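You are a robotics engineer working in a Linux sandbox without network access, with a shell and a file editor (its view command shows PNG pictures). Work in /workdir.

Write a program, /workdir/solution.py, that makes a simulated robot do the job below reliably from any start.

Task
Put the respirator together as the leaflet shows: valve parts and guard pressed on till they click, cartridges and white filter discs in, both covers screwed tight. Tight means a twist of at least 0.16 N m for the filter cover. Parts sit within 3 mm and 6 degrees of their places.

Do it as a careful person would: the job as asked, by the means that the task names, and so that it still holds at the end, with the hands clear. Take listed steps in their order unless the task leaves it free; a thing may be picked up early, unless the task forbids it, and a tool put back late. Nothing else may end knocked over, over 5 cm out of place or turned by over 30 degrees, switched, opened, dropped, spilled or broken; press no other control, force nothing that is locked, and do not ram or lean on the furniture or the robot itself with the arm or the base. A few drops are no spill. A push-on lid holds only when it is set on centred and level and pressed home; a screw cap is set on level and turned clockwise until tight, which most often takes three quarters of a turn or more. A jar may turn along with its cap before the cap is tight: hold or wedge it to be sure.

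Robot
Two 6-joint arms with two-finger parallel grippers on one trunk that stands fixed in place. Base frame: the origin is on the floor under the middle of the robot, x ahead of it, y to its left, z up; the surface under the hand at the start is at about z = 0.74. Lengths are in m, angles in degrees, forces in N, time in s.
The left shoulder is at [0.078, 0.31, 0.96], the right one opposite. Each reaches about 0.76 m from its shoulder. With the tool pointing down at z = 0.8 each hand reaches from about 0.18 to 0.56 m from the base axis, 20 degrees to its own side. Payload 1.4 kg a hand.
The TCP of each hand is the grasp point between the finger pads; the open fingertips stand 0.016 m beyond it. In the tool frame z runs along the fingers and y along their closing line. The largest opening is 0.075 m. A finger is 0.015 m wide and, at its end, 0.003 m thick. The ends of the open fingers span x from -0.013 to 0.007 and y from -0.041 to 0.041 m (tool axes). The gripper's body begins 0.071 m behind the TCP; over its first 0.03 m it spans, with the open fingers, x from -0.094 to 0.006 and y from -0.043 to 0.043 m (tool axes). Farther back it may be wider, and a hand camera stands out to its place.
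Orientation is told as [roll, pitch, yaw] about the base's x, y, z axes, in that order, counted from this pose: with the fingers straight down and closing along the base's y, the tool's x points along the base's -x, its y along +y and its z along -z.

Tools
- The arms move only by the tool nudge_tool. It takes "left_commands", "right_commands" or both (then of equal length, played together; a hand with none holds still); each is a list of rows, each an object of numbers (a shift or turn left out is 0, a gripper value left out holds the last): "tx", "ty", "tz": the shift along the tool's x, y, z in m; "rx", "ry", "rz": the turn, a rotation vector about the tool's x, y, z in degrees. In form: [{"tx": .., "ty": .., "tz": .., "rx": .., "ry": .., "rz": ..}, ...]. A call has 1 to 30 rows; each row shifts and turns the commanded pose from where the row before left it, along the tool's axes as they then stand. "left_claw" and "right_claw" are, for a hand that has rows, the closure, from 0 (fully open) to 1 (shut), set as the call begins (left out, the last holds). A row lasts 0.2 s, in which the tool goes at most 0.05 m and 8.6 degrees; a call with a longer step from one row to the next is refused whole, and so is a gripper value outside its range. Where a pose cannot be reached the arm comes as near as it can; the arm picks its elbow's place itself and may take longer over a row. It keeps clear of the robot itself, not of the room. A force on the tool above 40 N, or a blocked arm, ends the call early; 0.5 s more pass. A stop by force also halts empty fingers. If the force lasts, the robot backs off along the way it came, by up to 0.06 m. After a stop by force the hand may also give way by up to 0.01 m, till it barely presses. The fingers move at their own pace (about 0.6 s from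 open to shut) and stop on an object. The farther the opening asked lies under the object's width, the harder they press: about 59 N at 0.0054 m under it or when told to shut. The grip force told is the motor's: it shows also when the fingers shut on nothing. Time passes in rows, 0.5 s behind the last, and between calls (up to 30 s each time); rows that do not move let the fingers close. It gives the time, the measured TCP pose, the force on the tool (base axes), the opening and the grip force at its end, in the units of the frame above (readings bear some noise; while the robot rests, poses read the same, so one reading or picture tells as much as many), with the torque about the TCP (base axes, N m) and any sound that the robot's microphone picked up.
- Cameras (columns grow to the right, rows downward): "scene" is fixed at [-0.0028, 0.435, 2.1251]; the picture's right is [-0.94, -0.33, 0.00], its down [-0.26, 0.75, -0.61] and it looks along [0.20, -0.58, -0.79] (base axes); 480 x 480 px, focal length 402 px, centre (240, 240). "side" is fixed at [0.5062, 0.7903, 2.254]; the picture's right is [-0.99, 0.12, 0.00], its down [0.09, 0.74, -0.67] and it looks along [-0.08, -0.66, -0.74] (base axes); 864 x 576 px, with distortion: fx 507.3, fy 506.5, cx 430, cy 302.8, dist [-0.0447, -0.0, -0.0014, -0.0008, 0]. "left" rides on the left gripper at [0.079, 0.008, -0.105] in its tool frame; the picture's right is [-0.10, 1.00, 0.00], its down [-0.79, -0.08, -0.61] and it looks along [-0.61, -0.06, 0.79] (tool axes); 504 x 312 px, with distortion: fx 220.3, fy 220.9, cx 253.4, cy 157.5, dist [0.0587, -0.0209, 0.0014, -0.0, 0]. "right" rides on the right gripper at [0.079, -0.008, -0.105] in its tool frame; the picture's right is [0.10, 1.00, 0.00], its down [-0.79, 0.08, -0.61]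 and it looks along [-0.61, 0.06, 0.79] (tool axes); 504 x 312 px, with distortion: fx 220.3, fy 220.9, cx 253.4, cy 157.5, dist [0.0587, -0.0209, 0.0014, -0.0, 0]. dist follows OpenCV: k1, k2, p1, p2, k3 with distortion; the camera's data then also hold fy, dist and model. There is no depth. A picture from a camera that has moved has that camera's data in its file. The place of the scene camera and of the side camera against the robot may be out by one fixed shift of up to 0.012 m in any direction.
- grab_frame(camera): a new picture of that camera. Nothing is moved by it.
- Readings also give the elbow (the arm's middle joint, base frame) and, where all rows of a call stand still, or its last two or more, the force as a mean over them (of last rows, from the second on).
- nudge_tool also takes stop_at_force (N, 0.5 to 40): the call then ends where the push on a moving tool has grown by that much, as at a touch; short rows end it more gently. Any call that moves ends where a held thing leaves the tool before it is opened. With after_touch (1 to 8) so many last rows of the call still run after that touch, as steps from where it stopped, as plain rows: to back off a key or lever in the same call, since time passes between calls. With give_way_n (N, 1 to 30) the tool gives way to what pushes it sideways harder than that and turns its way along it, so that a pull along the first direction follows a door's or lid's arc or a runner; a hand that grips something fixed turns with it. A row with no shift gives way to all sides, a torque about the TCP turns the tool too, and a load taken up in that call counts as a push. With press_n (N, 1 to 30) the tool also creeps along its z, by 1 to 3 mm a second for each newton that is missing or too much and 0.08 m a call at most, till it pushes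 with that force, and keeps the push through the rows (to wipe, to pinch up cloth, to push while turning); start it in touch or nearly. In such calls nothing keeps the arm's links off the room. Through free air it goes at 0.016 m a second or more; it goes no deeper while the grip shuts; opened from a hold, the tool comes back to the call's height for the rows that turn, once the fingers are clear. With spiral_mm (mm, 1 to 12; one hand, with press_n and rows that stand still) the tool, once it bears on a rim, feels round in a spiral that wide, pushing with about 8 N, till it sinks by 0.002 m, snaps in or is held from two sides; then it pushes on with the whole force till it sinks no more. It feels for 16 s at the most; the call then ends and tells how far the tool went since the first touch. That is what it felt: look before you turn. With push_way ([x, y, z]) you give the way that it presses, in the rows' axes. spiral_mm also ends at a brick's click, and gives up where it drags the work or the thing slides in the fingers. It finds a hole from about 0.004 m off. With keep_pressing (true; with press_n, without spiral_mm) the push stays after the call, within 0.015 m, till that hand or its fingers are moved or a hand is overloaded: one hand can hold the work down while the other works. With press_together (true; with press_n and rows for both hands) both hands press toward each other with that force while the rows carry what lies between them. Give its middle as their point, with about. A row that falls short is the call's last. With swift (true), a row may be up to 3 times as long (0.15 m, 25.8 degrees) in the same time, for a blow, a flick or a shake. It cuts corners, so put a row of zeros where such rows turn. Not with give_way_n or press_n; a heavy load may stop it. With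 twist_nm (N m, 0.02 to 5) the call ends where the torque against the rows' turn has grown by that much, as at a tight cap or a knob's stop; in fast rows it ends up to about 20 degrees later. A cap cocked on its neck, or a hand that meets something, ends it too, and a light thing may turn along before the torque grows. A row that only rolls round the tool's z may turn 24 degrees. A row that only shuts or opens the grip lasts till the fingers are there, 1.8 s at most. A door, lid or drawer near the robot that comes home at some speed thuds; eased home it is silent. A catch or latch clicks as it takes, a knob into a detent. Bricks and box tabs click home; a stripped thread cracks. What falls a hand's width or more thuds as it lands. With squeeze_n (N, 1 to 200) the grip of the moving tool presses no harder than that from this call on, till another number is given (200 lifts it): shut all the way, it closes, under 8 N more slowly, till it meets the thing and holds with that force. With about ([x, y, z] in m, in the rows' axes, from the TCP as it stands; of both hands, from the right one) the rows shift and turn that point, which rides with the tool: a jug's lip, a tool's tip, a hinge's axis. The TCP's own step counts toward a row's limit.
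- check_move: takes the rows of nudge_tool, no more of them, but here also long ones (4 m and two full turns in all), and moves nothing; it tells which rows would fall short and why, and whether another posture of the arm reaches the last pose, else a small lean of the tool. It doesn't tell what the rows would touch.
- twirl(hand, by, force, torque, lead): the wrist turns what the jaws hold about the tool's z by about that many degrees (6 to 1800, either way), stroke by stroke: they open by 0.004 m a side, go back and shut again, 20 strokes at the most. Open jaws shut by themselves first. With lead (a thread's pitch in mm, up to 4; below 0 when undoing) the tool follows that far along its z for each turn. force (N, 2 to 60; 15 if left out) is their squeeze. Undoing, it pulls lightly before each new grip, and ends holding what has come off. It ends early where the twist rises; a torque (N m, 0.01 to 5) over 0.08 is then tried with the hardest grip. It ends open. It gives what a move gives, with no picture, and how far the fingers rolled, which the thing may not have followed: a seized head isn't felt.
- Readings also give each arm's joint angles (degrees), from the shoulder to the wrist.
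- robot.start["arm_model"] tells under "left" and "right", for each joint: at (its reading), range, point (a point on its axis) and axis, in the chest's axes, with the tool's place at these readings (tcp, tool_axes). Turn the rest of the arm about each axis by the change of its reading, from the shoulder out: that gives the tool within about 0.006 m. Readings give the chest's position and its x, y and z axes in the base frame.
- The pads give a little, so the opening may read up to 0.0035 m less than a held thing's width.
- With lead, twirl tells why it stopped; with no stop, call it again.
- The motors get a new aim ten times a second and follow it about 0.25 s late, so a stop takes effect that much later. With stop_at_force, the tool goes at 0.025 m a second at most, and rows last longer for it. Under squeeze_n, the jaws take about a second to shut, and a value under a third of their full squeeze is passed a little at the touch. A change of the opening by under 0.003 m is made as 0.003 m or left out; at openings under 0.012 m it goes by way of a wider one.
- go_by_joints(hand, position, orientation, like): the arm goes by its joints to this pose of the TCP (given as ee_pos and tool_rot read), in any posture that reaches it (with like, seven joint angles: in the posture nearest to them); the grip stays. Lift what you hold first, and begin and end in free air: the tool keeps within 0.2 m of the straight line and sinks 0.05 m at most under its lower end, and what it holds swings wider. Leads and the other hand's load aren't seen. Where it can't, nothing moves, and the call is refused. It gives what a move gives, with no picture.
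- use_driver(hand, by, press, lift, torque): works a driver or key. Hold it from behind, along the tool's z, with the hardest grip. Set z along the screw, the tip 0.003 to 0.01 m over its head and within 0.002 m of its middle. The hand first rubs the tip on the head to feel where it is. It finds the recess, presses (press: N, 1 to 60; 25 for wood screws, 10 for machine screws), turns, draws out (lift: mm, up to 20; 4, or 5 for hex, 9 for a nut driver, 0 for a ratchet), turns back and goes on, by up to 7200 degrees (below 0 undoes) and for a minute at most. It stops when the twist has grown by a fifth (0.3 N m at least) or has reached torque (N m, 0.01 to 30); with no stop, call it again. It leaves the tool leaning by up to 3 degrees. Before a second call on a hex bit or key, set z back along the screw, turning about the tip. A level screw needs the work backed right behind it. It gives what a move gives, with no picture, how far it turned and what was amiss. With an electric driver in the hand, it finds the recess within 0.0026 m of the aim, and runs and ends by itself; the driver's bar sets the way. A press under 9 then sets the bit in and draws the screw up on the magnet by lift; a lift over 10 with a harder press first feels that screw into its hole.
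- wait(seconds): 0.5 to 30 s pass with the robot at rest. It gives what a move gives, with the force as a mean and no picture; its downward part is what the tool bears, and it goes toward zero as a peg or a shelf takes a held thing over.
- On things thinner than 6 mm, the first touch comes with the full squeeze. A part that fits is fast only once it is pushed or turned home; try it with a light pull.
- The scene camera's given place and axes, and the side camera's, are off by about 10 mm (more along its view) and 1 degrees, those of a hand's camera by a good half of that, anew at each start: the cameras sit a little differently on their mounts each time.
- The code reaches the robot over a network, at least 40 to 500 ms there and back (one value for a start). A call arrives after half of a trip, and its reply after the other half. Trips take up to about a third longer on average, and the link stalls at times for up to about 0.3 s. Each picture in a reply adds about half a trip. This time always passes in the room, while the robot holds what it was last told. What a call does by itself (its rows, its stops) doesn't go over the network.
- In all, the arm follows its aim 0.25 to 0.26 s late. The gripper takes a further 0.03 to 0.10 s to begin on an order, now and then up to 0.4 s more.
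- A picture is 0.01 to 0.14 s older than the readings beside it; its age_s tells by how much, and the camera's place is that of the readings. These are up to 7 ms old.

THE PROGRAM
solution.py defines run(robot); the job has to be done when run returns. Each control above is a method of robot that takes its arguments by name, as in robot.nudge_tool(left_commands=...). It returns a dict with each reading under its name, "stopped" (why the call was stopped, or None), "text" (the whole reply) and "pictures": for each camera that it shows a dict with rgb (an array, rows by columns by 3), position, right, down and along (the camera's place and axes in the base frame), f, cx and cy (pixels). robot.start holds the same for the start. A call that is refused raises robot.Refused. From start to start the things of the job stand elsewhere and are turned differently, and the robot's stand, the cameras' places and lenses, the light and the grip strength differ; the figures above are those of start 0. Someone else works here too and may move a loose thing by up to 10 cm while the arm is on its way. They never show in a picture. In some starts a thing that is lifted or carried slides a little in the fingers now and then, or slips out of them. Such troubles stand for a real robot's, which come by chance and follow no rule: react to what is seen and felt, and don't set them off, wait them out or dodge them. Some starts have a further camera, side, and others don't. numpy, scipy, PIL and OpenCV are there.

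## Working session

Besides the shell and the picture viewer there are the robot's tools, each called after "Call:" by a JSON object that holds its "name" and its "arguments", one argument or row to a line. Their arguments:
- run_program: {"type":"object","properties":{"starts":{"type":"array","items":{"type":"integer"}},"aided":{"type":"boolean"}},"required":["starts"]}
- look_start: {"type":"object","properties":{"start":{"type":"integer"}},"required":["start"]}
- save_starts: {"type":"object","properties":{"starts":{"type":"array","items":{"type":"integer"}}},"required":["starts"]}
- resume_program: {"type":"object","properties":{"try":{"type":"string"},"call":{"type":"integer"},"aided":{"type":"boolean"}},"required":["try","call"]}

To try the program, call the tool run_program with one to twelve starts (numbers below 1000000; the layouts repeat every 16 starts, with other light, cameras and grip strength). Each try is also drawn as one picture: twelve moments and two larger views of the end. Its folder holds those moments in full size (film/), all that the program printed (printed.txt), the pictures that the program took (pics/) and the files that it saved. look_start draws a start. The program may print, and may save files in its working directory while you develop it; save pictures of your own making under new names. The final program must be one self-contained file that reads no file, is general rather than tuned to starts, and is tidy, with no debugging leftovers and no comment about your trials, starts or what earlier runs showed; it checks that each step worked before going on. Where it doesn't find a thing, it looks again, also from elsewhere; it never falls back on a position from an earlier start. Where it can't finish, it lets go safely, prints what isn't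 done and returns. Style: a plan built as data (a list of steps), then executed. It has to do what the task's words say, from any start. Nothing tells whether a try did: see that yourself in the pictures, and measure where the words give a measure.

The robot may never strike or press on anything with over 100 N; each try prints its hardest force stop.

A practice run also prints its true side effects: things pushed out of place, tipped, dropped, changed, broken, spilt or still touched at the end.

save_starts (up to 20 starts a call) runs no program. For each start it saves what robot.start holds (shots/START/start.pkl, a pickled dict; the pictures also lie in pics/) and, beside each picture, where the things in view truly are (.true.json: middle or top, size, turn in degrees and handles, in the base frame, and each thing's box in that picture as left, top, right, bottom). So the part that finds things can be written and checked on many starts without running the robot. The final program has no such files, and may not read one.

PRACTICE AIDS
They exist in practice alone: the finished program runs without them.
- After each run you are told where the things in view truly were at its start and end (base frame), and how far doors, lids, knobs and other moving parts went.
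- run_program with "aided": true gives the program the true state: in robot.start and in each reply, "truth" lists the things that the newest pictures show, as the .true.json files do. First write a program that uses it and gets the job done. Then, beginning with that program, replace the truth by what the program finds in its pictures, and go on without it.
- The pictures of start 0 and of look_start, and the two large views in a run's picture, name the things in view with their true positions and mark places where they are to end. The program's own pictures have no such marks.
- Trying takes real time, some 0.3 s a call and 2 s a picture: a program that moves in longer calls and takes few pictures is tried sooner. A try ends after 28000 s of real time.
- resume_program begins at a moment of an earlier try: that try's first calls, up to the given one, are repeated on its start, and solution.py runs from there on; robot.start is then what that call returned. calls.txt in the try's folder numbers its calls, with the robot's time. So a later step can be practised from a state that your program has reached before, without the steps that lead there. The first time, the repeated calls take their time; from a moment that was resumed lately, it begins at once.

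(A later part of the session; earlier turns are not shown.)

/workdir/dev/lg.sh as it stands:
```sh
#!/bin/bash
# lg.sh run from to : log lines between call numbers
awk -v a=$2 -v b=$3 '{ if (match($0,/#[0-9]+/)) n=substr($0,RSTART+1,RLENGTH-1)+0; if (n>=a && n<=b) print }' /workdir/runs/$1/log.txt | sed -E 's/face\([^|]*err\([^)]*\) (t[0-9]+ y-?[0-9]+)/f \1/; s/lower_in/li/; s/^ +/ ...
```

```bash
cd /workdir && grep -E '^(>>|!!)|heard|REFUSED|END' runs/044_start42/log.txt | grep -vE 'recover|!! #[0-9]+ fit' | cut -c1-130 | head -22; dev/lg.sh 044_start42 358 445 150 | grep -vE 'trim|line_up|sink' | awk 'NR%1==0' | cut -c1-140 | head -60
```

```text
>> #0 find  t=0 real=0
!! #122 find: cannot find the cartridge
>> #122 fit press the valve seat into the small port t=283 real=192
>> #125 take right facepiece lean 22 turn 87 cost 0.5 t=287 real=196
>> #155 put_down (430 114 822) t=324 real=229
>> #177 take right seat lean 12 turn -10 cost 7.8 t=356 real=279
>> #200 lower_in port in hand(3.2 -0.2 22.4)(-13 0 -56) t=384 real=303
>> #225 press_home  t=410 real=342
   #229 nudge_tool {'heard': 'snap'}
>> #235 fit press the orange disc onto the seat's pin t=426 real=376
>> #237 take left orange lean 12 turn 0 cost 7.0 t=434 real=380
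>> #259 lower_in port in hand(-1.0 -0.3 18.4)(-12 1 -56) t=464 real=410
>> #280 press_home  t=485 real=444
   #285 nudge_tool {'heard': 'snap'}
>> #291 fit press the guard on t=503 real=476
>> #293 take right guard lean 12 turn 0 cost 7.6 t=509 real=480
>> #314 lower_in port in hand(4.8 0.1 33.0)(-12 -0 -56) t=535 real=504
>> #349 press_home  t=570 real=556
   #352 nudge_tool {'heard': 'snap'}
>> #358 fit press a blue disc onto the pin in one cup t=584 real=579
>> #361 take left facepiece lean 10 turn 35 cost 0.4 t=592 real=584
>> #388 put_down (365 15 822) t=624 real=615
#358 leave_on:1729 r f t0 y-27 s89 | guar on(0.4 0.3 49.7) t1.1 true(-0.5 -0.2 50.0) t0 s91 F(-5 -5 -2) w48.8
>> #358 fit press a blue disc onto the pin in one cup t=584 real=579
>> #361 take left facepiece lean 10 turn 35 cost 0.4 t=592 real=584
#363 take:1547 l f t0 y-27 s72 F(-6 3 -1) w75.0
#365 take:1550 l f t0 y-27 s71 F(5 -2 0) w75.0
#367 take:1550 l f t0 y-27 s73 F(-1 0 1) w75.0
#369 take_aim:1515 l f t0 y-27 s73 F(-1 1 1) w75.0
#384 come_round:1531 l f t0 y-27 s80 F(-2 1 1) w75.0
 #385 come_round F(-2.7 1.0 1.0) Tz 0.03 moved(-0.0 -0.5 -0.1) yaw -0 w62.7 g54
#386 take:1555 l f t0 y-27 s81 F(-3 1 1) w62.7
#388 take:1557 l f t1 y-27 s80 F(-1 1 -4) w62.7
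>> #388 put_down (365 15 822) t=624 real=615
#390 put_down:1573 l f t1 y-68 s80 F(-3 3 -2) w62.7
#392 put_down:1575 l f t1 y-68 s82 F(2 -0 2) w62.5
 #414 relax F(-1.3 1.5 -0.4) Tz 0.01 moved(0.3 -0.1 1.2) yaw 0
#417 put_down:1582 l f t12 y-72 s47!,43!,52! F(-1 1 -2) w74.7
>> #418 take left blue lean 18 turn -29 cost 6.8 t=657 real=702
#420 take:1547 l blue(355 95 756) t1 err(-2 -10 2) t0 s100 F(4 -3 2) w26.8
#422 take:1550 l blue(355 95 756) t1 err(-2 -10 2) t0 s100 F(0 -1 2) w26.8
#424 take:1550 l blue(355 95 756) t1 err(-2 -10 2) t0 s100 F(-1 -0 2) w26.8
#425 take_aim:1515 l blue(355 95 756) t1 err(-2 -10 2) t0 s100 F(-1 -0 2) w26.8
#427 take_aim:1515 l blue(355 95 756) t1 err(-2 -10 2) t0 s100 F(-3 1 1) w26.8
 #431 go_by_joints {'heard': 'pop'}
#436 come_round:1531 l blue(355 95 756) t1 err(-2 -10 2) t0 s92 F(-3 2 4) w26.8
 #437 come_round F(-2.6 2.9 5.7) Tz -0.08 moved(-1.7 0.8 0.7) yaw -0 w11.8 g6
#438 take:1555 l blue(353 94 756) t2 err(-3 -13 0) t0 s97 F(-3 3 6) w11.8
#440 take:1557 l blue(354 96 811) t1 err(-2 -11 1) t0 s100 F(-1 0 -2) w11.8
>> #440 li second cup in hand(0.9 -0.2 22.0)(-18 -0 -54) t=685 real=745
#443 li:1638 l f t12 y-75 s35!,29!,40! | blue on(-0.9 2.3 137.3) t0.6 true(0.2 4.6 134.0) t1 s100 F(-4 4 -1) w11.8
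!! #443 li: the facepiece has moved
!! #443 fit: the facepiece has moved
>> #443 recover  t=690 real=753
>> #443 fit press a blue disc onto the pin in one cup t=690 real=753
```

View /workdir/runs/044_start42/film.png

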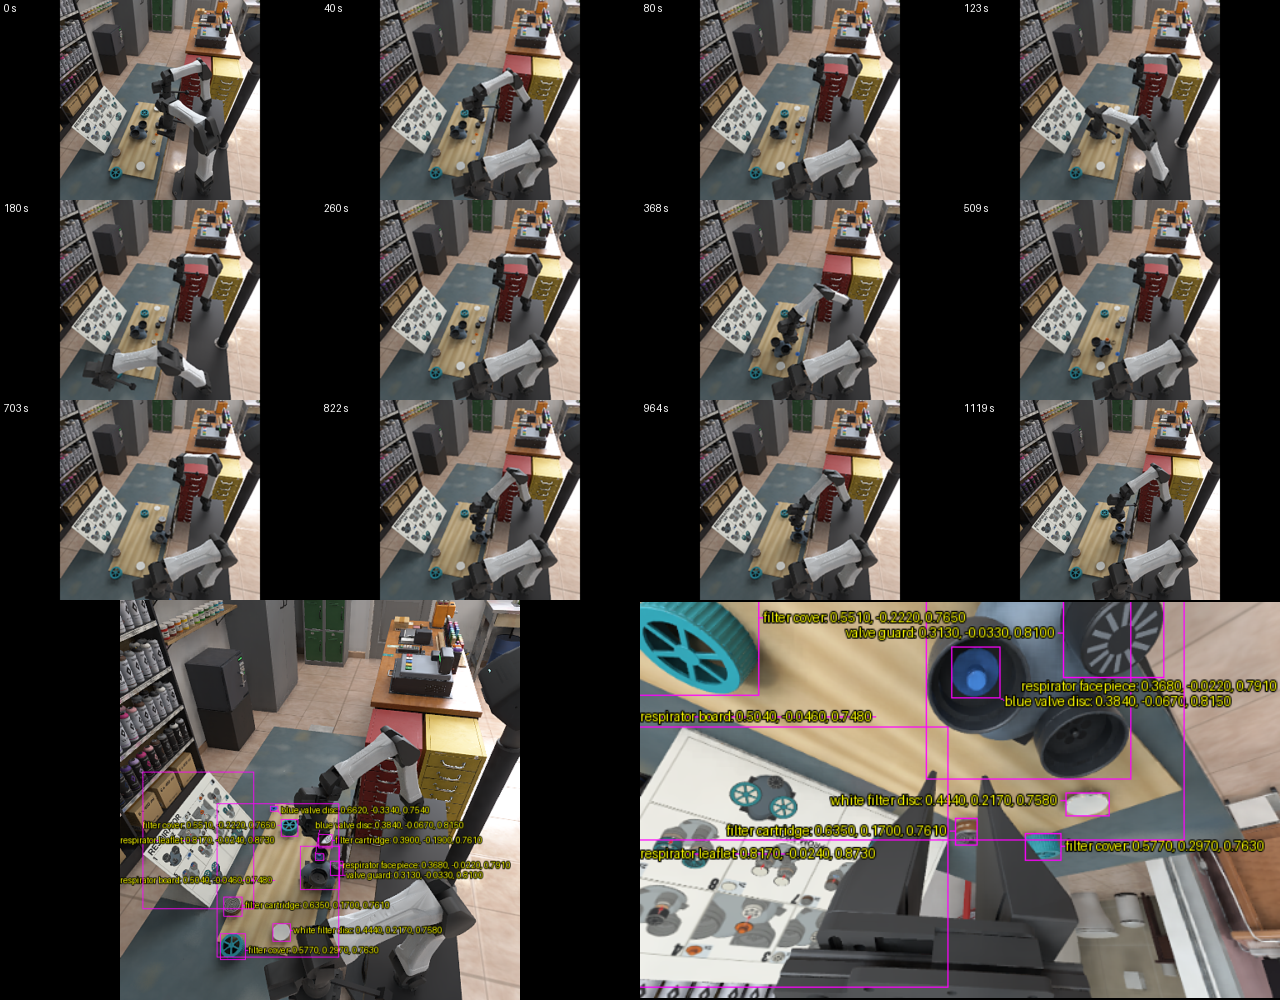

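```bash
cd /workdir; ls; ls dev runs | head -120; wc -l src/*
```

```text
dev
pics
runs
shots
solution.py
src
start0
dev:
D.pkl
a.png
an1.py
an2.py
ba.py
ba1.py
ba2.pkl
ba2.py
bias.py
bl.py
build.py
cal.py
cal.sh
cam0.py
contr.py
contr2.py
crop.py
dl.py
dump.py
e0.png
e1.png
e2.png
e3.png
e4.png
e5.png
ed.py
fg.py
fing.pkl
fing.py
fing2.py
hooks.py
ikv.py
ikv2.py
ikv3.py
ikv4.py
ikv5.py
ikv6.py
jq.py
kfit.py
kin.py
kin0.py
lag.py
lg.sh
lib0.py
m1.py
m_left.png
m_right.png
mk.py
mont.py
mv.py
ov.py
p_ik.py
rel.py
replay.py
res.py
show.py
slips.py
t.py
t19.py
t23.py
t31.py
t32.py
t36.py
t37.py
t38.py
t39.py
t40.py
t41.py
t42.py
t43.py
t44.py
t45.py
t46.py
t47.py
t48.py
t49.py
t50.py
t51.py
t52.py
t53.py
t54.py
t_det.py
t_det2.py
t_ekf.py
t_face.py
t_plan.py
t_reach.py
t_ring.py
t_str.py
t_sur.py
tg.sh
v1.py
v2.py
v3.py
v4.py
wh.py
wh2.py
wh3.py
wh4.py
x1.py
x2.py
x3.py
x_drop.py
x_far.py
x_far2.py
x_hop.py
x_play.py
x_snap.py
xlib.py
zoom1.py

runs:
002_start1
003_start1
004_start1
005_start1
005_start4
006_start1
007_start1
  146 src/a_geom.py
  160 src/b_shapes.py
  193 src/c_filter.py
  216 src/d_sight.py
  115 src/e_find.py
  204 src/f_move.py
  187 src/g_scene.py
  242 src/h_plan.py
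  475 src/i_job.py
 1938 total
```

```bash
cd /workdir; cat src/f_move.py
```

```text
# ---------------------------------------------------------------- moving

ROW_KEYS = ("tx", "ty", "tz", "rx", "ry", "rz")
JOINT_LAG = np.array([0.28, 0.85, 0.4, 0.38, 0.38, 0.33]) * DEG   # how far a joint trails its command
JOINT_SAG = np.array([0, 0.14, 0.08, 0.04, 0, 0]) * DEG
JOINT_STIFFNESS = np.array([80, 80, 80, 10, 10, 10.0])   # N m a radian
SHOULDER, WRIST = [1], [3, 4]                            # the joints that stick the least
FULL_OPENING = 0.075
HOVER_Z = 0.91


class Trouble(Exception):
    """A step did not work out."""


def row(start, move):
    return dict(zip(ROW_KEYS, np.r_[move[:3] @ start.R, move[3:] @ start.R / DEG].tolist()))


class Arm:
    """Drives one arm. Poses given to it are true ones; 'command' is in terms of the readings."""

    def __init__(self, scene, hand):
        self.scene, self.hand = scene, hand
        self.command, self.command_known = read_pose(scene.reply, hand), False
        self.tool = Tool(scene.belief, hand, inverse(hand, self.command)[0])
        self.pivot = (arm_base(hand) + JOINT_POINTS[0])[:2]
        self.bias = np.zeros(6)         # what the last small turns of the joints fell short by
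        self.held = None
        self.release = FULL_OPENING     # the opening that frees what it works on

    def reading(self, name):
        return self.scene.reply[f"{self.hand}_{name}"]

    def bearing(self, point):
        x, y = point[:2] - self.pivot
        return np.arctan2(y, x)

    def distance(self, points):
        return np.linalg.norm(points[..., :2] - self.pivot, axis=-1)

    def slack(self, pose):
        """By how many degrees a pose is within reach."""
        q, stretch = self.tool.joints_for(pose)
        return min((q - JOINT_LOW).min() / DEG, (JOINT_HIGH - q).min() / DEG, stretch / MM - 3)

    def raised(self, pose, z=HOVER_Z):
        """A pose at no less than this height, leaning outward as much as it must to be in reach."""
        tries = [Pose([*pose.t[:2], max(pose.t[2], z)], rot(rot(UP * self.bearing(pose.t)) @ [0, -lean, 0]) @ pose.R)
                 for lean in np.arange(0, 25, 2) * DEG]
        return next((each for each in tries if self.slack(each) > 1.5), max(tries, key=self.slack))

    def over(self, pose, point, place):
        """The pose with a point of the hand at this place, from which shoulder and wrist alone lead to the given one."""
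        q = inverse(self.hand, pose)[0]
        for _ in range(3):
            now, jacobian, _ = forward(self.hand, q)
            levers = carried(jacobian, now.R @ point)[:3, SHOULDER + WRIST]
            q[SHOULDER + WRIST] += np.linalg.solve(levers, place - now(point))
        return self.raised(forward(self.hand, q)[0], 0)

    def clears_body(self, pose):
        """Whether the robot's own check lets the hand go down to this pose, with the other arm out of the way."""
        self.scene.park(self.scene.arms[OTHER[self.hand]])
        above, goal = (forward(self.hand, self.tool.joints_for(each)[0])[0] for each in (self.raised(pose), pose))
        rows = [row(self.command, self.command.step_to(above)), row(above, above.step_to(goal))]
        return "no clear posture" not in self.scene.robot.check_move(**{self.hand + "_commands": rows})["text"]

    def send(self, commands=(), still=4, opening=None, pace=1.0, may_stop=False, **options):
        """Runs the command through these poses and lets the arm swing out; returns why the robot stopped,
        if it did and may."""
        rows = []
        for goal in commands:
            move = self.command.step_to(goal)
            count = int(np.ceil(max(norm(move[:3]) / 0.04 / pace, norm(move[3:]) / (7.5 * DEG) / pace, 1)))
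            for _ in range(count):
                rows.append(row(self.command, move / count))
                self.command = self.command.nudged(move / count)
        rows += [{}] * still
        if opening is not None:
            options[self.hand + "_claw"] = float(np.clip(1 - opening / FULL_OPENING, 0, 1))
        self.bias = np.zeros(6)
        for first in range(0, len(rows), 30):
            self.scene.call("nudge_tool", **{self.hand + "_commands": rows[first:first + 30]}, **options)
            why = self.halted(may_stop)
            if why:
                return why
        return None

    def send_exactly(self, command, may_stop=False):
        """Gives a command near the last one to the joints themselves; rows leave it some millimetres open."""
        turn = Rotation.from_matrix(command.R @ POINTING_DOWN).as_euler("xyz", degrees=True)
        like = np.insert(inverse(self.hand, command)[0] / DEG, 2, 0)
        try:
            self.scene.call("go_by_joints", hand=self.hand, position=command.t.tolist(), orientation=turn.tolist(),
                            like=like.tolist())
        except self.scene.robot.Refused:
            return self.send([command], may_stop=may_stop)
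        self.command, self.command_known = command, True
        return self.halted(may_stop)

    def halted(self, may_stop):
        """Why the last move ended early, if it did."""
        reply = self.scene.reply
        why = reply["stopped"] or next((key for key in reply if "out of reach" in key), None)
        if why:
            for arm in self.scene.arms.values() if reply["stopped"] else [self]:
                arm.command, arm.command_known = read_pose(reply, arm.hand), "now the measured one" in why
            if not may_stop:
                raise Trouble(f"the {self.hand} arm stopped: {why}")
        return why

    def aim(self, q, before):
        """The command under which the joints, coming from 'before', come to rest at q."""
        lag = JOINT_LAG * np.sign(q - before) * np.interp(np.abs(q - before) / DEG, [0.05, 0.06, 0.45], [0, 0.6, 1])
        return forward(self.hand, np.clip(q + lag - JOINT_SAG + self.bias, JOINT_LOW, JOINT_HIGH))[0]

    def line(self, pose, **options):
        """Straight to a pose."""
        if self.slack(pose) < -1:
            raise Trouble(f"the {self.hand} arm does not reach")
        return self.send([self.aim(self.tool.joints_for(pose)[0], self.tool.q)], **options)

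    def rise(self, z=HOVER_Z, pace=0.6):
        """Straight up; in free air the robot's command is then set anew if it is in doubt."""
        now = self.tool.pose
        if now.t[2] < z - 0.012:
            steps = [self.raised(now, height) for height in (min(now.t[2] + 0.03, z), z)]
            self.send([self.aim(self.tool.joints_for(pose)[0], self.tool.q) for pose in steps], pace=pace)
        lag = inverse(self.hand, self.command)[0] - self.tool.q
        if not self.command_known or np.abs(lag[[0, 4, 5]]).max() > 1.5 * DEG:
            self.relax()

    def travel(self, pose, z=HOVER_Z, **options):
        """Up to a safe height and over to above a pose, with all joints turning evenly."""
        self.rise(z)
        start, goal = self.tool.q, self.tool.joints_for(self.raised(pose, z))[0]
        if np.abs(goal - start).max() > 2 * DEG or options:
            count = int(np.abs(goal - start).max() / (6 * DEG)) + 1
            path = [forward(self.hand, start + (goal - start) * i / count)[0] for i in range(1, count)]
            self.send(path + [self.aim(goal, start)], **options)

    def miss(self, pose, point):
        """By how much a point of the hand is off the place that it has at the given pose."""
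        return pose(point) - self.tool.pose(point)

    def levers(self, point):
        """How a point of the hand moves with each joint."""
        now, jacobian, _ = forward(self.hand, self.tool.q)
        return carried(jacobian, now.R @ point)[:3]

    def turns_to(self, pose, point, joints, axes=np.eye(3)):
        """The turns of these joints that bring a point of the hand to its place at the pose, along these axes."""
        turns = np.zeros(6)
        turns[joints] = np.linalg.pinv(axes @ self.levers(point)[:, joints]) @ axes @ self.miss(pose, point)
        return turns

    def turn_joints(self, turns, point):
        """Turns joints by small angles, a few millimetres of the hand's way at a time."""
        start = self.tool.q
        goals = np.linspace(start, start + turns, int(norm(self.levers(point) @ turns) / (6 * MM)) + 2)[1:]
        for goal in goals:
            self.send_exactly(self.aim(goal, start))
        self.bias = np.clip(self.bias + 0.3 * (goals[-1] - self.tool.q), -JOINT_LAG, JOINT_LAG)

    def trim(self, pose, point, within=0.5 * MM, over=1.2 * MM, tries=8):
        """Brings a point of the hand to its place at the pose, over a short way and with little force;
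        it may stay 'over' too high and 2 mm too low."""
        for _ in range(tries):
            miss = self.miss(pose, point)
            if not -over < miss[2] < 2 * MM:
                self.turn_joints(self.turns_to(pose, point, SHOULDER + WRIST), point)
            elif norm(miss[:2]) > within:
                self.turn_joints(self.turns_to(pose, point, WRIST, np.eye(3)[:2]), point)
        return self.miss(pose, point)

    def line_up(self, pose, point, within=0.4 * MM, axes=None):
        """Turns the wrist until the shoulder alone would swing a point of the hand to its place at the pose,
        or until it is there along these axes. Tells whether it was so from the first."""
        for count in range(6):
            turns = self.turns_to(pose, point, SHOULDER + WRIST) if axes is None else self.turns_to(pose, point, WRIST, axes)
            turns[SHOULDER] = 0
            if norm(self.levers(point) @ turns) < within:
                break
            self.turn_joints(turns, point)
        return count == 0

    def sink(self, pose, point):
        """Swings a point of the hand down to its height at the pose. The shoulder moves in jerks, so it moves alone."""
        for _ in range(3):
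            if self.miss(pose, point)[2] < -MM:
                self.turn_joints(self.turns_to(pose, point, SHOULDER, UP[None]), point)

    def pushing(self, q, point, force):
        """The command under which the arm, held up at q, pushes with this force at a point of the hand."""
        now, jacobian, _ = forward(self.hand, q + self.tool.error[:6])
        torques = force @ carried(jacobian, now.R @ point)[:3]
        return forward(self.hand, np.clip(q - JOINT_SAG + torques / JOINT_STIFFNESS, JOINT_LOW, JOINT_HIGH))[0]

    def relax(self):
        """Stops pushing."""
        self.bias = np.zeros(6)
        self.send_exactly(self.aim(self.tool.q, self.tool.q), may_stop=True)
```

```bash
cd /workdir; cat src/g_scene.py src/h_plan.py
```

```text
# ---------------------------------------------------------------- keeping track of the scene

INVENTORY = ("facepiece", "cover", "cover", "cartridge", "cartridge", "white", "white",
             "blue", "blue", "orange", "guard", "seat")
# Places to look from: x, y toward the hand's own side, z, heading toward that side and lean in degrees.
LOOKOUTS = ((0.24, 0.30, 0.94, 0, 0), (0.24, 0.10, 0.95, 0, 0), (0.36, 0.05, 0.95, -15, 6),
            (0.46, 0.10, 0.94, -10, 20), (0.50, 0.32, 0.93, 0, 20), (0.37, 0.31, 0.94, 12, 8))
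PARK = (0.24, 0.42, 0.98, 0, 0)


def lookout(hand, x, y, z, heading, lean):
    return Pose([x, y * SIDE[hand], z], tool_axes(heading * DEG * SIDE[hand], lean * DEG))


def cells(points):
    """The map cells under these points."""
    i, j = np.rint((points[..., :2] - GRID[0, 0]) / CELL).astype(int).T
    return np.clip(i, 0, len(GRID_X) - 1), np.clip(j, 0, len(GRID_Y) - 1)


class Scene:
    """The robot with its two arms, and what it knows of the things before it."""

    def __init__(self, robot):
        self.robot, self.reply = robot, robot.start
        self.clicks = self.pops = 0     # how often a push fit was heard to go home, and to come undone
        self.belief = Belief()
        self.arms = {hand: Arm(self, hand) for hand in HANDS}
        self.parts = [Part(self.belief, kind) for kind in INVENTORY]
        self.face = self.parts[0]
        self.board = self.ground = self.view = self.face_stood = None

    def call(self, name, **arguments):
        self.reply = getattr(self.robot, name)(**arguments)
        heard = str(self.reply.get("heard"))
        self.clicks, self.pops = self.clicks + ("snap" in heard or "click" in heard), self.pops + ("pop" in heard)
        for hand, arm in self.arms.items():
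            arm.tool.moved_to(inverse(hand, read_pose(self.reply, hand))[0])
            arm.tool.opening = arm.reading("gripper_width")
        return self.reply

    @property
    def covers(self):
        """The covers that are on the facepiece."""
        return [part for part in self.parts if part.kind == "cover" and part.site]

    def fitted(self, site):
        """The parts at a site, from the lowest up."""
        return sorted((part for part in self.parts if part.site == site), key=lambda part: part.local.t[2] + HEIGHT[part.kind])

    def look(self, arm, search=False):
        """Takes a picture and measures the parts in it; with search, it also seeks those that are missing.
        Tells for each part whether it showed, or None if it was out of sight."""
        picture = self.robot.grab_frame(camera=arm.hand)["pictures"][arm.hand]
        view = self.view = View(arm.tool, picture, [each.tool for each in self.arms.values()])
        view.mask_hands()
        if search and not arm.held and arm.tool.opening > 0.025:
            view.measure_fingers()
        shown = dict.fromkeys(self.parts)
        from_above = view.eye.t[2] > BOARD_Z + HEIGHT["facepiece"] + 0.01
        for _ in range(2):
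            for part in sorted(self.belief.parts if from_above else self.covers, key=lambda part: part.site is None):
                if not part.firm and not shown[part]:
                    shown[part] = view.measure(part)
        if [shown[cover] for cover in self.covers] == [True, True]:
            shown[self.face] = True
        for part in self.belief.parts:
            if shown[part]:
                part.seen, part.missed = part.seen + 1, 0
            elif shown[part] is False:
                part.missed += 1
        if search:
            self.search(view, shown)
        return shown

    def search(self, view, shown):
        overhead = Overhead(view)
        for kind in dict.fromkeys(INVENTORY):
            wanted = [part for part in self.parts if part.kind == kind and part.parent is None
                      and not shown[part] and (part.missed or part.seen < 2)]
            if not wanted or kind == "guard" and (self.face.missed or not self.face.seen):
                continue    # the facepiece's port looks like the guard
            places = overhead.facepiece_places(self.tops()) if kind == "facepiece" else overhead.places(kind)
            for pose in places:
                part = min(wanted, key=lambda part: norm(part.pose.t - pose.t) if part.seen else 0.15, default=None)
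                if part and self.try_at(view, part, pose, shown):
                    shown[part] = True
                    wanted.remove(part)
            for part in wanted:
                if part.missed > min(part.seen, 2):
                    part.seen = 0

    def tops(self):
        """What shows at each site of the facepiece, and at what height."""
        tops = {"port": ("port", PORT_AT[2] * MM)} | dict.fromkeys(CUPS, ("cup", CUP_AT[0][2] * MM))
        for site in SITES:
            for part in self.fitted(site):
                if part.kind != "blue":
                    tops[site] = (part.kind, part.local.t[2])
        return tops

    def crowded(self, part, shown):
        """Whether another part stands where this one is thought to be."""
        for other in self.belief.parts:
            if other is not part and other.parent is None and not other.missed:
                room = 0.75 * (RADIUS[part.kind] + RADIUS[other.kind])
                if other.kind == part.kind and not shown[other]:
                    room += 0.04
                if norm((other.pose.t - part.pose.t)[:2]) < room:
                    return True
        return False

    def try_at(self, view, part, pose, shown):
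        """Takes it that the part stands about at this pose if the picture bears that out."""
        before = self.belief.snapshot()
        part.seen, part.missed = 1, 0
        if part is self.face:
            part.restart(pose, doubt((40, 40, 0.4), (0.3, 0.3, 15)))
            found = (all(view.measure(cover, doubt(4, 2), 0.7) for cover in self.covers)
                     and view.measure(part, doubt(4, (2, 2, 4)), 0.55 if self.covers else 0.7))
        else:
            top, found = Pose(UP * HEIGHT[part.kind]), False
            view.found.pop(part, None)
            for tilt in [(0, 0), *(10 * DEG * COMPASS[::2])]:
                part.restart(pose @ top @ Pose(R=rot([*tilt, 0])) @ top.inv(), doubt((40, 40, 5), (9, 9, 20)))
                found = (not self.crowded(part, shown) and view.measure(part, doubt(4, (8, 8, 20)), 0.84)
                         and not self.crowded(part, shown))
                if found or not any(tilt) and not 0.4 < np.mean(view.found.get(part, 0)) < 0.84:
                    break
        if not found:
            self.belief.restore(before)
        return found

    def level(self, part, z, surely=True):
        """Takes in that a part stands upright at this height; unless surely, only if the pictures agree."""
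        upright = Pose([*part.pose.t[:2], z], turn_onto(part.pose.R[:, 2], UP) @ part.pose.R)
        rows = np.diag(1 / doubt(0.6, 0.4))[2:5]
        miss, spread = rows @ upright.step_to(part.pose), rows @ part.spread() @ rows.T
        if surely or (np.trace(spread) > 3 and miss @ np.linalg.solve(spread + 25 * np.eye(3), miss) < 12):
            self.belief.observe(part, None, upright, rows)

    def settle(self):
        """Parts that lie wholly on the board or the table are level with it."""
        for part in self.belief.parts:
            under = self.ground[np.linalg.norm(GRID - part.pose.t[:2], axis=2) < RADIUS[part.kind] + 0.006]
            if part.parent is None and len(under) and np.ptp(under) < MM:
                self.level(part, under[0], surely=False)

    def park(self, arm):
        arm.travel(lookout(arm.hand, *PARK))

    def survey(self, parts, least=0):
        """Looks from one place after another, at least so many times, until these parts are well known."""
        views = []
        for x_off, y_off, z_off in ((0, 0, 0), (0.03, 0.07, -0.02), (-0.02, -0.05, -0.02)):
            spots = [(arm, lookout(hand, *spot).shifted([x_off, y_off * SIDE[hand], z_off]))
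                     for hand, arm in self.arms.items() for spot in LOOKOUTS]
            if self.board:
                spots.sort(key=lambda spot: min(norm(spot[1].t + [0.08, 0, 0] - part.pose.t) for part in parts))
            for arm, pose in spots:
                if len(views) >= least and all(part.seen > 1 and not part.missed for part in parts):
                    return views
                self.park(self.arms[OTHER[arm.hand]])
                arm.travel(pose, opening=None if arm.held else FULL_OPENING * (pose.t[0] < 0.3))
                self.look(arm, search=True)
                views.append(self.view)
        lost = [NAMES[part.kind] for part in parts if not part.seen]
        if lost:
            raise Trouble("cannot find the " + " or the ".join(lost))
        return views

    def terrain(self, without=()):
        """A height map of all that lies about."""
        heights = self.ground.copy()
        for part in self.belief.parts:
            if part not in without and part.parent not in without:
                near = np.linalg.norm(GRID - part.middle[:2], axis=2) < RADIUS[part.kind] + 0.01
                eye = part.pose.t + 20 * UP
                rays = np.insert(GRID[near] - eye[:2], 2, -20, axis=1)
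                for lathe in SHAPES[part.kind]:
                    far = lathe.hit(part.pose.inv()(eye), rays @ part.pose.R)[0]
                    heights[near] = np.maximum(heights[near], eye[2] - 20 * far)
        for rim in self.face.pose(np.array(CUP_AT) * MM) if self.face not in without else ():
            cup = np.linalg.norm(GRID - rim[:2], axis=2) < 31.5 * MM
            heights[cup] = np.maximum(heights[cup], rim[2])
        return heights

# ---------------------------------------------------------------- choosing grips and places

TIP = np.array([-1, 0, 10]) * MM    # the point between the pads that takes hold
FINGERTIPS = np.array([[5, 0, 15], [-7.5, 0, 14]]) * MM
# In mm: the width gripped, the gap beside each open finger, the heights of the fingertips and of the
# top over the foot. In degrees: the hand's lean, best and steepest for fitting. The squeeze in N.
# In mm over the board: the height of the foot clear of its site, where it enters the fit and where it sits;
# and how much higher it may seem to rest.
Handling = namedtuple("Handling", "width gap low top lean steepest squeeze above entry seated leeway", defaults=(0,) * 4)
HANDLING = {"facepiece": Handling(62, 6.5, 59, 97, 10, 45, 60),
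            "seat": Handling(30, 8, 7, 22, 12, 22, 45, 61, 56.6, 52, 4),
            "orange": Handling(13, 7, 3, 12, 12, 25, 4, 78, 74, 67, 3),
            "guard": Handling(39, 8, 18, 33, 12, 22, 45, 75, 57, 50, 4),
            "blue": Handling(13, 7, 3, 12, 18, 28, 4, 70, 64, 54, 3.5),
            "cartridge": Handling(57, 7, 17, 26, 8, 20, 30, 83, 78, 66, 3),
            "white": Handling(56, 7, -1.5, 3, 10, 20, 6, 98, 93.5, 93.5, 2),
            "cover": Handling(69, 3, 12, 33, 8, 20, 30, 102, 78.5, 76, 1.7)}
TURNING = Handling(69, 3, 15, 33, 0, 10, 7)     # a cover that is being screwed on
Grip = namedtuple("Grip", "cost arm part site how heading lean")
Strokes = namedtuple("Strokes", "score arm lean first last holder fork")
TURNING_Z, FORK_Z = 92 * MM, 91 * MM    # heights of the TIP over the board
STROKE_STEP, STROKE_STEPS = 6 * DEG, 27


def hand_cloud(hand, opening):
    """Points all over a hand, with some air round its body."""
    lumps = hand_hulls(hand, opening)
    padded = [lump + 6 * MM * np.sign(lump - lump.mean(0)) for lump in lumps[4:]]
    return np.vstack([filled(lump, 4) for lump in lumps[:4] + padded])


class Room:
    """Tells how near a hand comes to what lies about."""

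    def __init__(self, heights):
        self.layers = np.array([cv2.dilate(heights, cv2.getStructuringElement(cv2.MORPH_ELLIPSE, (size, size)))
                                for size in (3, 5, 7, 11)])

    def cost(self, points):
        i, j = cells(points)
        return (np.inf, 4, 1.5, 0.5, 0)[(self.layers[:, i, j] < points[:, 2]).all(1).sum()]

    def hides(self, point, eye):
        points = np.linspace(point, eye, 40)[5:]
        return (self.layers[1][cells(points)] > points[:, 2]).any()


def grip_pose(grip, up=0.0):
    """The hand's pose for a grip, or so many mm short of it."""
    axes, pose = tool_axes(grip.heading, grip.lean * DEG), grip.part.pose
    dip = -((FINGERTIPS - TIP) @ axes.T)[:, 2].min()
    foot = Pose(pose(SITES.get(grip.site, 0 * UP)), turn_onto(UP, pose.R[:, 2]))
    along = min(up, grip.how.top - grip.how.low + 6)
    return (foot @ Pose(UP * ((grip.how.low + along) * MM + dip) - axes @ TIP, axes)).shifted(UP * (up - along) * MM)


def short_of(grip, up):
    """The pose, so many mm clear of the part, from which shoulder and wrist bring the hand down to a grip."""
    return grip.arm.over(grip_pose(grip), TIP, grip_pose(grip, grip.how.top - grip.how.low + up)(TIP))


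def holding(arm, in_hand, point, turn=0.0, tilt=0.0):
    """The hand's pose that has a held part upright with its foot at a point; the hand heads straight out
    from its arm but for 'turn'. With tilt, hand and part lean so much less."""
    axis = in_hand.R[:, 2]
    axes = tool_axes(arm.bearing(point) + turn, np.arctan2(-axis[0], -axis[2]))
    axes = turn_onto(axes @ axis, UP) @ axes
    axes = rot(axes[:, 1] * tilt) @ axes
    return Pose(point - axes @ in_hand.t, axes)


def grips(scene, part, site=None, how=None):
    """All ways to take a part, or the facepiece by one of its sites. Squeezed along its length or width,
    the facepiece would give and spring the valve parts, so it is only gripped across a diagonal."""
    how = how or HANDLING[part.kind]
    room = Room(scene.terrain(without=() if site else (part,)))
    found = []
    for arm in scene.arms.values():
        cloud = hand_cloud(arm.hand, (how.width + 2 * how.gap) * MM)
        centre = part.pose(SITES.get(site, 0 * UP))
        turns = np.arange(-100, 101, 10)
        if site:
            diagonals = (np.arctan2(*part.pose.R[1::-1, 0]) - arm.bearing(centre)) / DEG % 90 + np.arange(-225, 136, 90)
            turns = [turn + aside for turn, aside in product(diagonals, (-9, 0, 9)) if abs(turn + aside) < 110]
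        for turn, more in product(turns, range(-30, 51, 4)) if arm.distance(centre) < 0.72 else ():
            grip = Grip(0, arm, part, site, how, arm.bearing(centre) + turn * DEG, how.lean + more + 2)
            if not -18 < grip.lean < 62:
                continue
            poses = grip_pose(grip), grip_pose(grip, how.top - how.low + 6)
            slack = min(map(arm.slack, poses))
            if slack > 2:
                near = max(room.cost(pose(cloud) + UP * max(1.5 - how.low, 0) * MM) for pose in poses)
                hidden = not site and room.hides(part.middle, poses[1](arm.tool.camera.local.t))
                cost = abs(grip.lean - how.lean) / 8 + abs(turn) / 60 + near + 25 * hidden + max(5 - slack, 0) / 3
                found += [grip._replace(cost=cost)] * bool(np.isfinite(near))
    return sorted(found, key=lambda grip: grip.cost)


def first_clear(options, what):
    """The first of these (grip, ...) that the robot's own body is not in the way of."""
    for option in options[:40]:
        if option[0].arm.clears_body(grip_pose(option[0])):
            return option
    raise Trouble("no way to take the " + what)


def serves(scene, arm, in_hand, how, site):
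    """By how many degrees an arm reaches a site with a part held so."""
    return min(arm.slack(holding(arm, in_hand, scene.face.pose(SITES[site] + UP * z * MM)))
               for z in (how.seated, how.above + 8))


def choose_grip(scene, parts, sites):
    """The best grip on one of these parts and the site for it; no site if it has to be taken anew on the way."""
    options = []
    for part in parts:
        slacks = {}
        for grip in grips(scene, part):
            options.append((grip._replace(cost=grip.cost + 20), None))
            for site in sites if 0 <= grip.lean <= grip.how.steepest else ():
                key = grip.arm, grip.lean, site
                if key not in slacks:
                    slacks[key] = serves(scene, grip.arm, grip_pose(grip).inv() @ part.pose, grip.how, site)
                if slacks[key] > 2:
                    stretch = grip.arm.distance(scene.face.pose(SITES[site]))
                    options.append((grip._replace(cost=grip.cost + 15 * stretch + max(5 - slacks[key], 0) / 2), site))
    return first_clear(sorted(options, key=lambda option: option[0].cost), NAMES[parts[0].kind])


def distance_map(blocked):
    return cv2.distanceTransform(np.uint8(~blocked), cv2.DIST_L2, 5) * CELL


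def choose_rest(scene, arm, taker):
    """Where on the board a hand can put its part down for 'taker' to have it within easy reach: the arguments
    of holding()."""
    part, heights = arm.held, scene.terrain(without=(arm.held,))
    places = GRID[::5, ::5].reshape(-1, 2)
    flat = distance_map(np.abs(scene.ground - BOARD_Z) > MM)[cells(places)] - RADIUS[part.kind]
    free = distance_map(heights > STAND_Z + MM)[cells(places)] - RADIUS[part.kind]
    costs = (np.abs(taker.distance(places) - 0.36) + 0.1 * np.linalg.norm(places - part.pose.t[:2], axis=1)
             + 2 * np.maximum(0.05 - free, 0) + np.maximum(0.33 - places[:, 0], 0))
    good = (flat > 0.008) & (free > 0.015)
    room, cloud = Room(heights), hand_cloud(arm.hand, arm.release)
    for tilt in np.array([0, 10, 20, 30]) * DEG:
        for place, turn in product(places[good][np.argsort(costs[good])[:150]], np.array([0, 35, -35]) * DEG):
            point = np.r_[place, BOARD_Z + RADIUS[part.kind] * np.sin(tilt)]
            pose = holding(arm, part.local, point, turn, tilt)
            if arm.slack(pose) > 3 and room.cost(pose(cloud) + 4 * MM * UP) == 0 and arm.clears_body(pose):
                return point, turn, tilt
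    raise Trouble("no place to put the " + NAMES[part.kind])


def strain(scene, places, turn, sites):
    """How far the arms have to stretch for these sites with the facepiece at each of these places."""
    left, right = ([arm.distance(places + (turn @ SITES[site])[:2]) for site in sites] for arm in scene.arms.values())
    if sites == PORT:
        return np.minimum(left[0], right[0]) - 0.035
    askew = (turn @ rot(-6 * DEG * UP))[0, 0] ** 2      # the cups should stand side by side, one for each hand
    return np.minimum(np.maximum(left[0], right[1]), np.maximum(left[1], right[0])) + 0.14 * askew


def choose_shift(scene, sites, limit):
    """A grip on the facepiece and a better pose for it, unless the strain for these sites is under the limit."""
    face = scene.face
    now = strain(scene, face.pose.t[:2], face.pose.R, sites)
    if now < limit:
        return None
    heights = scene.terrain(without=(face,))
    places = GRID[::3, ::3][scene.ground[::3, ::3] == np.float32(BOARD_Z)]
    edge = distance_map(scene.ground < BOARD_Z - MM)
    fixed, loose = distance_map(scene.ground > BOARD_Z + MM), distance_map(heights > scene.ground + MM)
    goals = []
    for angle in np.arange(-170, 181, 10) * DEG:
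        turn, free = turn_onto(face.pose.R[:, 2], UP) @ face.pose.R @ rot(UP * angle), np.inf
        for centre, radius, foot in FOOTPRINT:
            under = cells(places + (turn @ centre)[:2] * MM)
            free = np.minimum(free, loose[under] - radius * MM - 0.018)
            if foot:
                free = np.minimum(free, np.minimum(fixed[under] - 0.008, edge[under] + 0.004) - radius * MM)
        stretch = strain(scene, places, turn, sites)
        costs = (np.maximum(stretch, 0.435) + 0.5 * np.maximum(0.015 - free, 0) + 0.008 * abs(angle)
                 + 0.02 * np.linalg.norm(places - face.pose.t[:2], axis=1) + np.maximum(0.37 - places[:, 0], 0))
        costs[(free < 0) | (stretch > now - 0.012)] = np.inf
        goals += [(costs[i], Pose([*places[i], BOARD_Z], turn)) for i in np.argsort(costs)[:1] if np.isfinite(costs[i])]
    covered = [cover.site for cover in scene.covers]
    how = HANDLING["facepiece"]._replace(width=69, gap=3, low=85, top=108) if len(covered) == 2 else HANDLING["facepiece"]
    ways = [grip for site in CUPS if goals and (len(covered) == 2 or site not in covered)
            for grip in grips(scene, face, site, how)]
    room, options = Room(heights), []
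    for (cost, goal), grip in product(sorted(goals, key=lambda goal: goal[0])[:14], sorted(ways, key=lambda way: way.cost)[:150]):
        pose = goal @ face.pose.inv() @ grip_pose(grip)
        if grip.arm.slack(pose) > 4 and room.cost(pose(hand_cloud(grip.arm.hand, FULL_OPENING))) == 0:
            options.append((grip._replace(cost=cost + 0.002 * grip.cost), goal, pose))
    for grip, goal, pose in sorted(options, key=lambda option: option[0].cost)[:40]:
        if grip.arm.clears_body(grip_pose(grip)) and grip.arm.clears_body(pose):
            return grip, goal
    return None


def at_site(scene, site, z, heading, lean):
    """The hand's pose with its TIP on the axis of a site."""
    axes = tool_axes(heading, lean * DEG)
    return Pose(scene.face.pose(SITES[site] + UP * z) - axes @ TIP, axes)


def fork_pose(scene, site, heading, lean, back=0.0):
    """The pose of a hand whose open fingers fork round the cover at a site, or so many mm short of it."""
    way = rot(UP * heading) @ [-1, 0, 0.3]
    return at_site(scene, site, FORK_Z, heading, lean).shifted(way * (8 + back) * MM)


def choose_strokes(scene, site):
    """How one hand turns the cover at a site while the other's open fingers fork round the other cover."""
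    far = CUPS[1 - CUPS.index(site)]
    centre = scene.face.pose(SITES[site])
    along = centre - scene.face.pose(SITES[far])
    hand = "left" if along[1] > 0 else "right"
    arm, holder = scene.arms[hand], scene.arms[OTHER[hand]]
    cloud, fork_cloud = (hand_cloud(each.hand, FULL_OPENING) for each in (arm, holder))
    room, options = Room(scene.terrain(without=(scene.face,))), []
    headings = arm.bearing(centre) + np.arange(17, -18, -1) * STROKE_STEP
    turning = {lean: [[at_site(scene, site, TURNING_Z + up * MM, heading, lean) for up in (0, 28)] for heading in headings]
               for lean in (0, 4, 8, 12)}
    reached = {lean: [min(map(arm.slack, poses)) > 2 and room.cost(poses[0](cloud)) == 0 for poses in turning[lean]]
               for lean in turning}
    for fork_lean, aside in product((76, 70, 64, 58), (0, 15, -15, 30, -30, 45, -45)):
        fork_heading = np.arctan2(along[1], along[0]) + aside * DEG
        path = [fork_pose(scene, far, fork_heading, fork_lean, back) for back in (0, 30, 60)]
        if min(map(holder.slack, path)) < 3 or max(room.cost(pose(fork_cloud)) for pose in path) > 0:
            continue
        tree = cKDTree(path[0](fork_cloud))
        for lean in turning:
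            free = [ok and tree.query(np.vstack([pose(cloud) for pose in poses]), distance_upper_bound=0.014)[0].min() > 0.014
                    for ok, poses in zip(reached[lean], turning[lean])]
            for first, count in product(range(len(free)), range(5, STROKE_STEPS + 1)):
                if sum(free[first:first + count + 1]) > count:
                    ends = headings[first], headings[first + count]
                    score = 6 * count - 2 * lean - 0.7 * abs(aside) - 0.1 * abs(np.mean(ends) - headings.mean()) / DEG
                    options.append(Strokes(score, arm, lean, *ends, holder, (far, fork_heading, fork_lean)))
    return max(options, key=lambda strokes: strokes.score, default=None)
```

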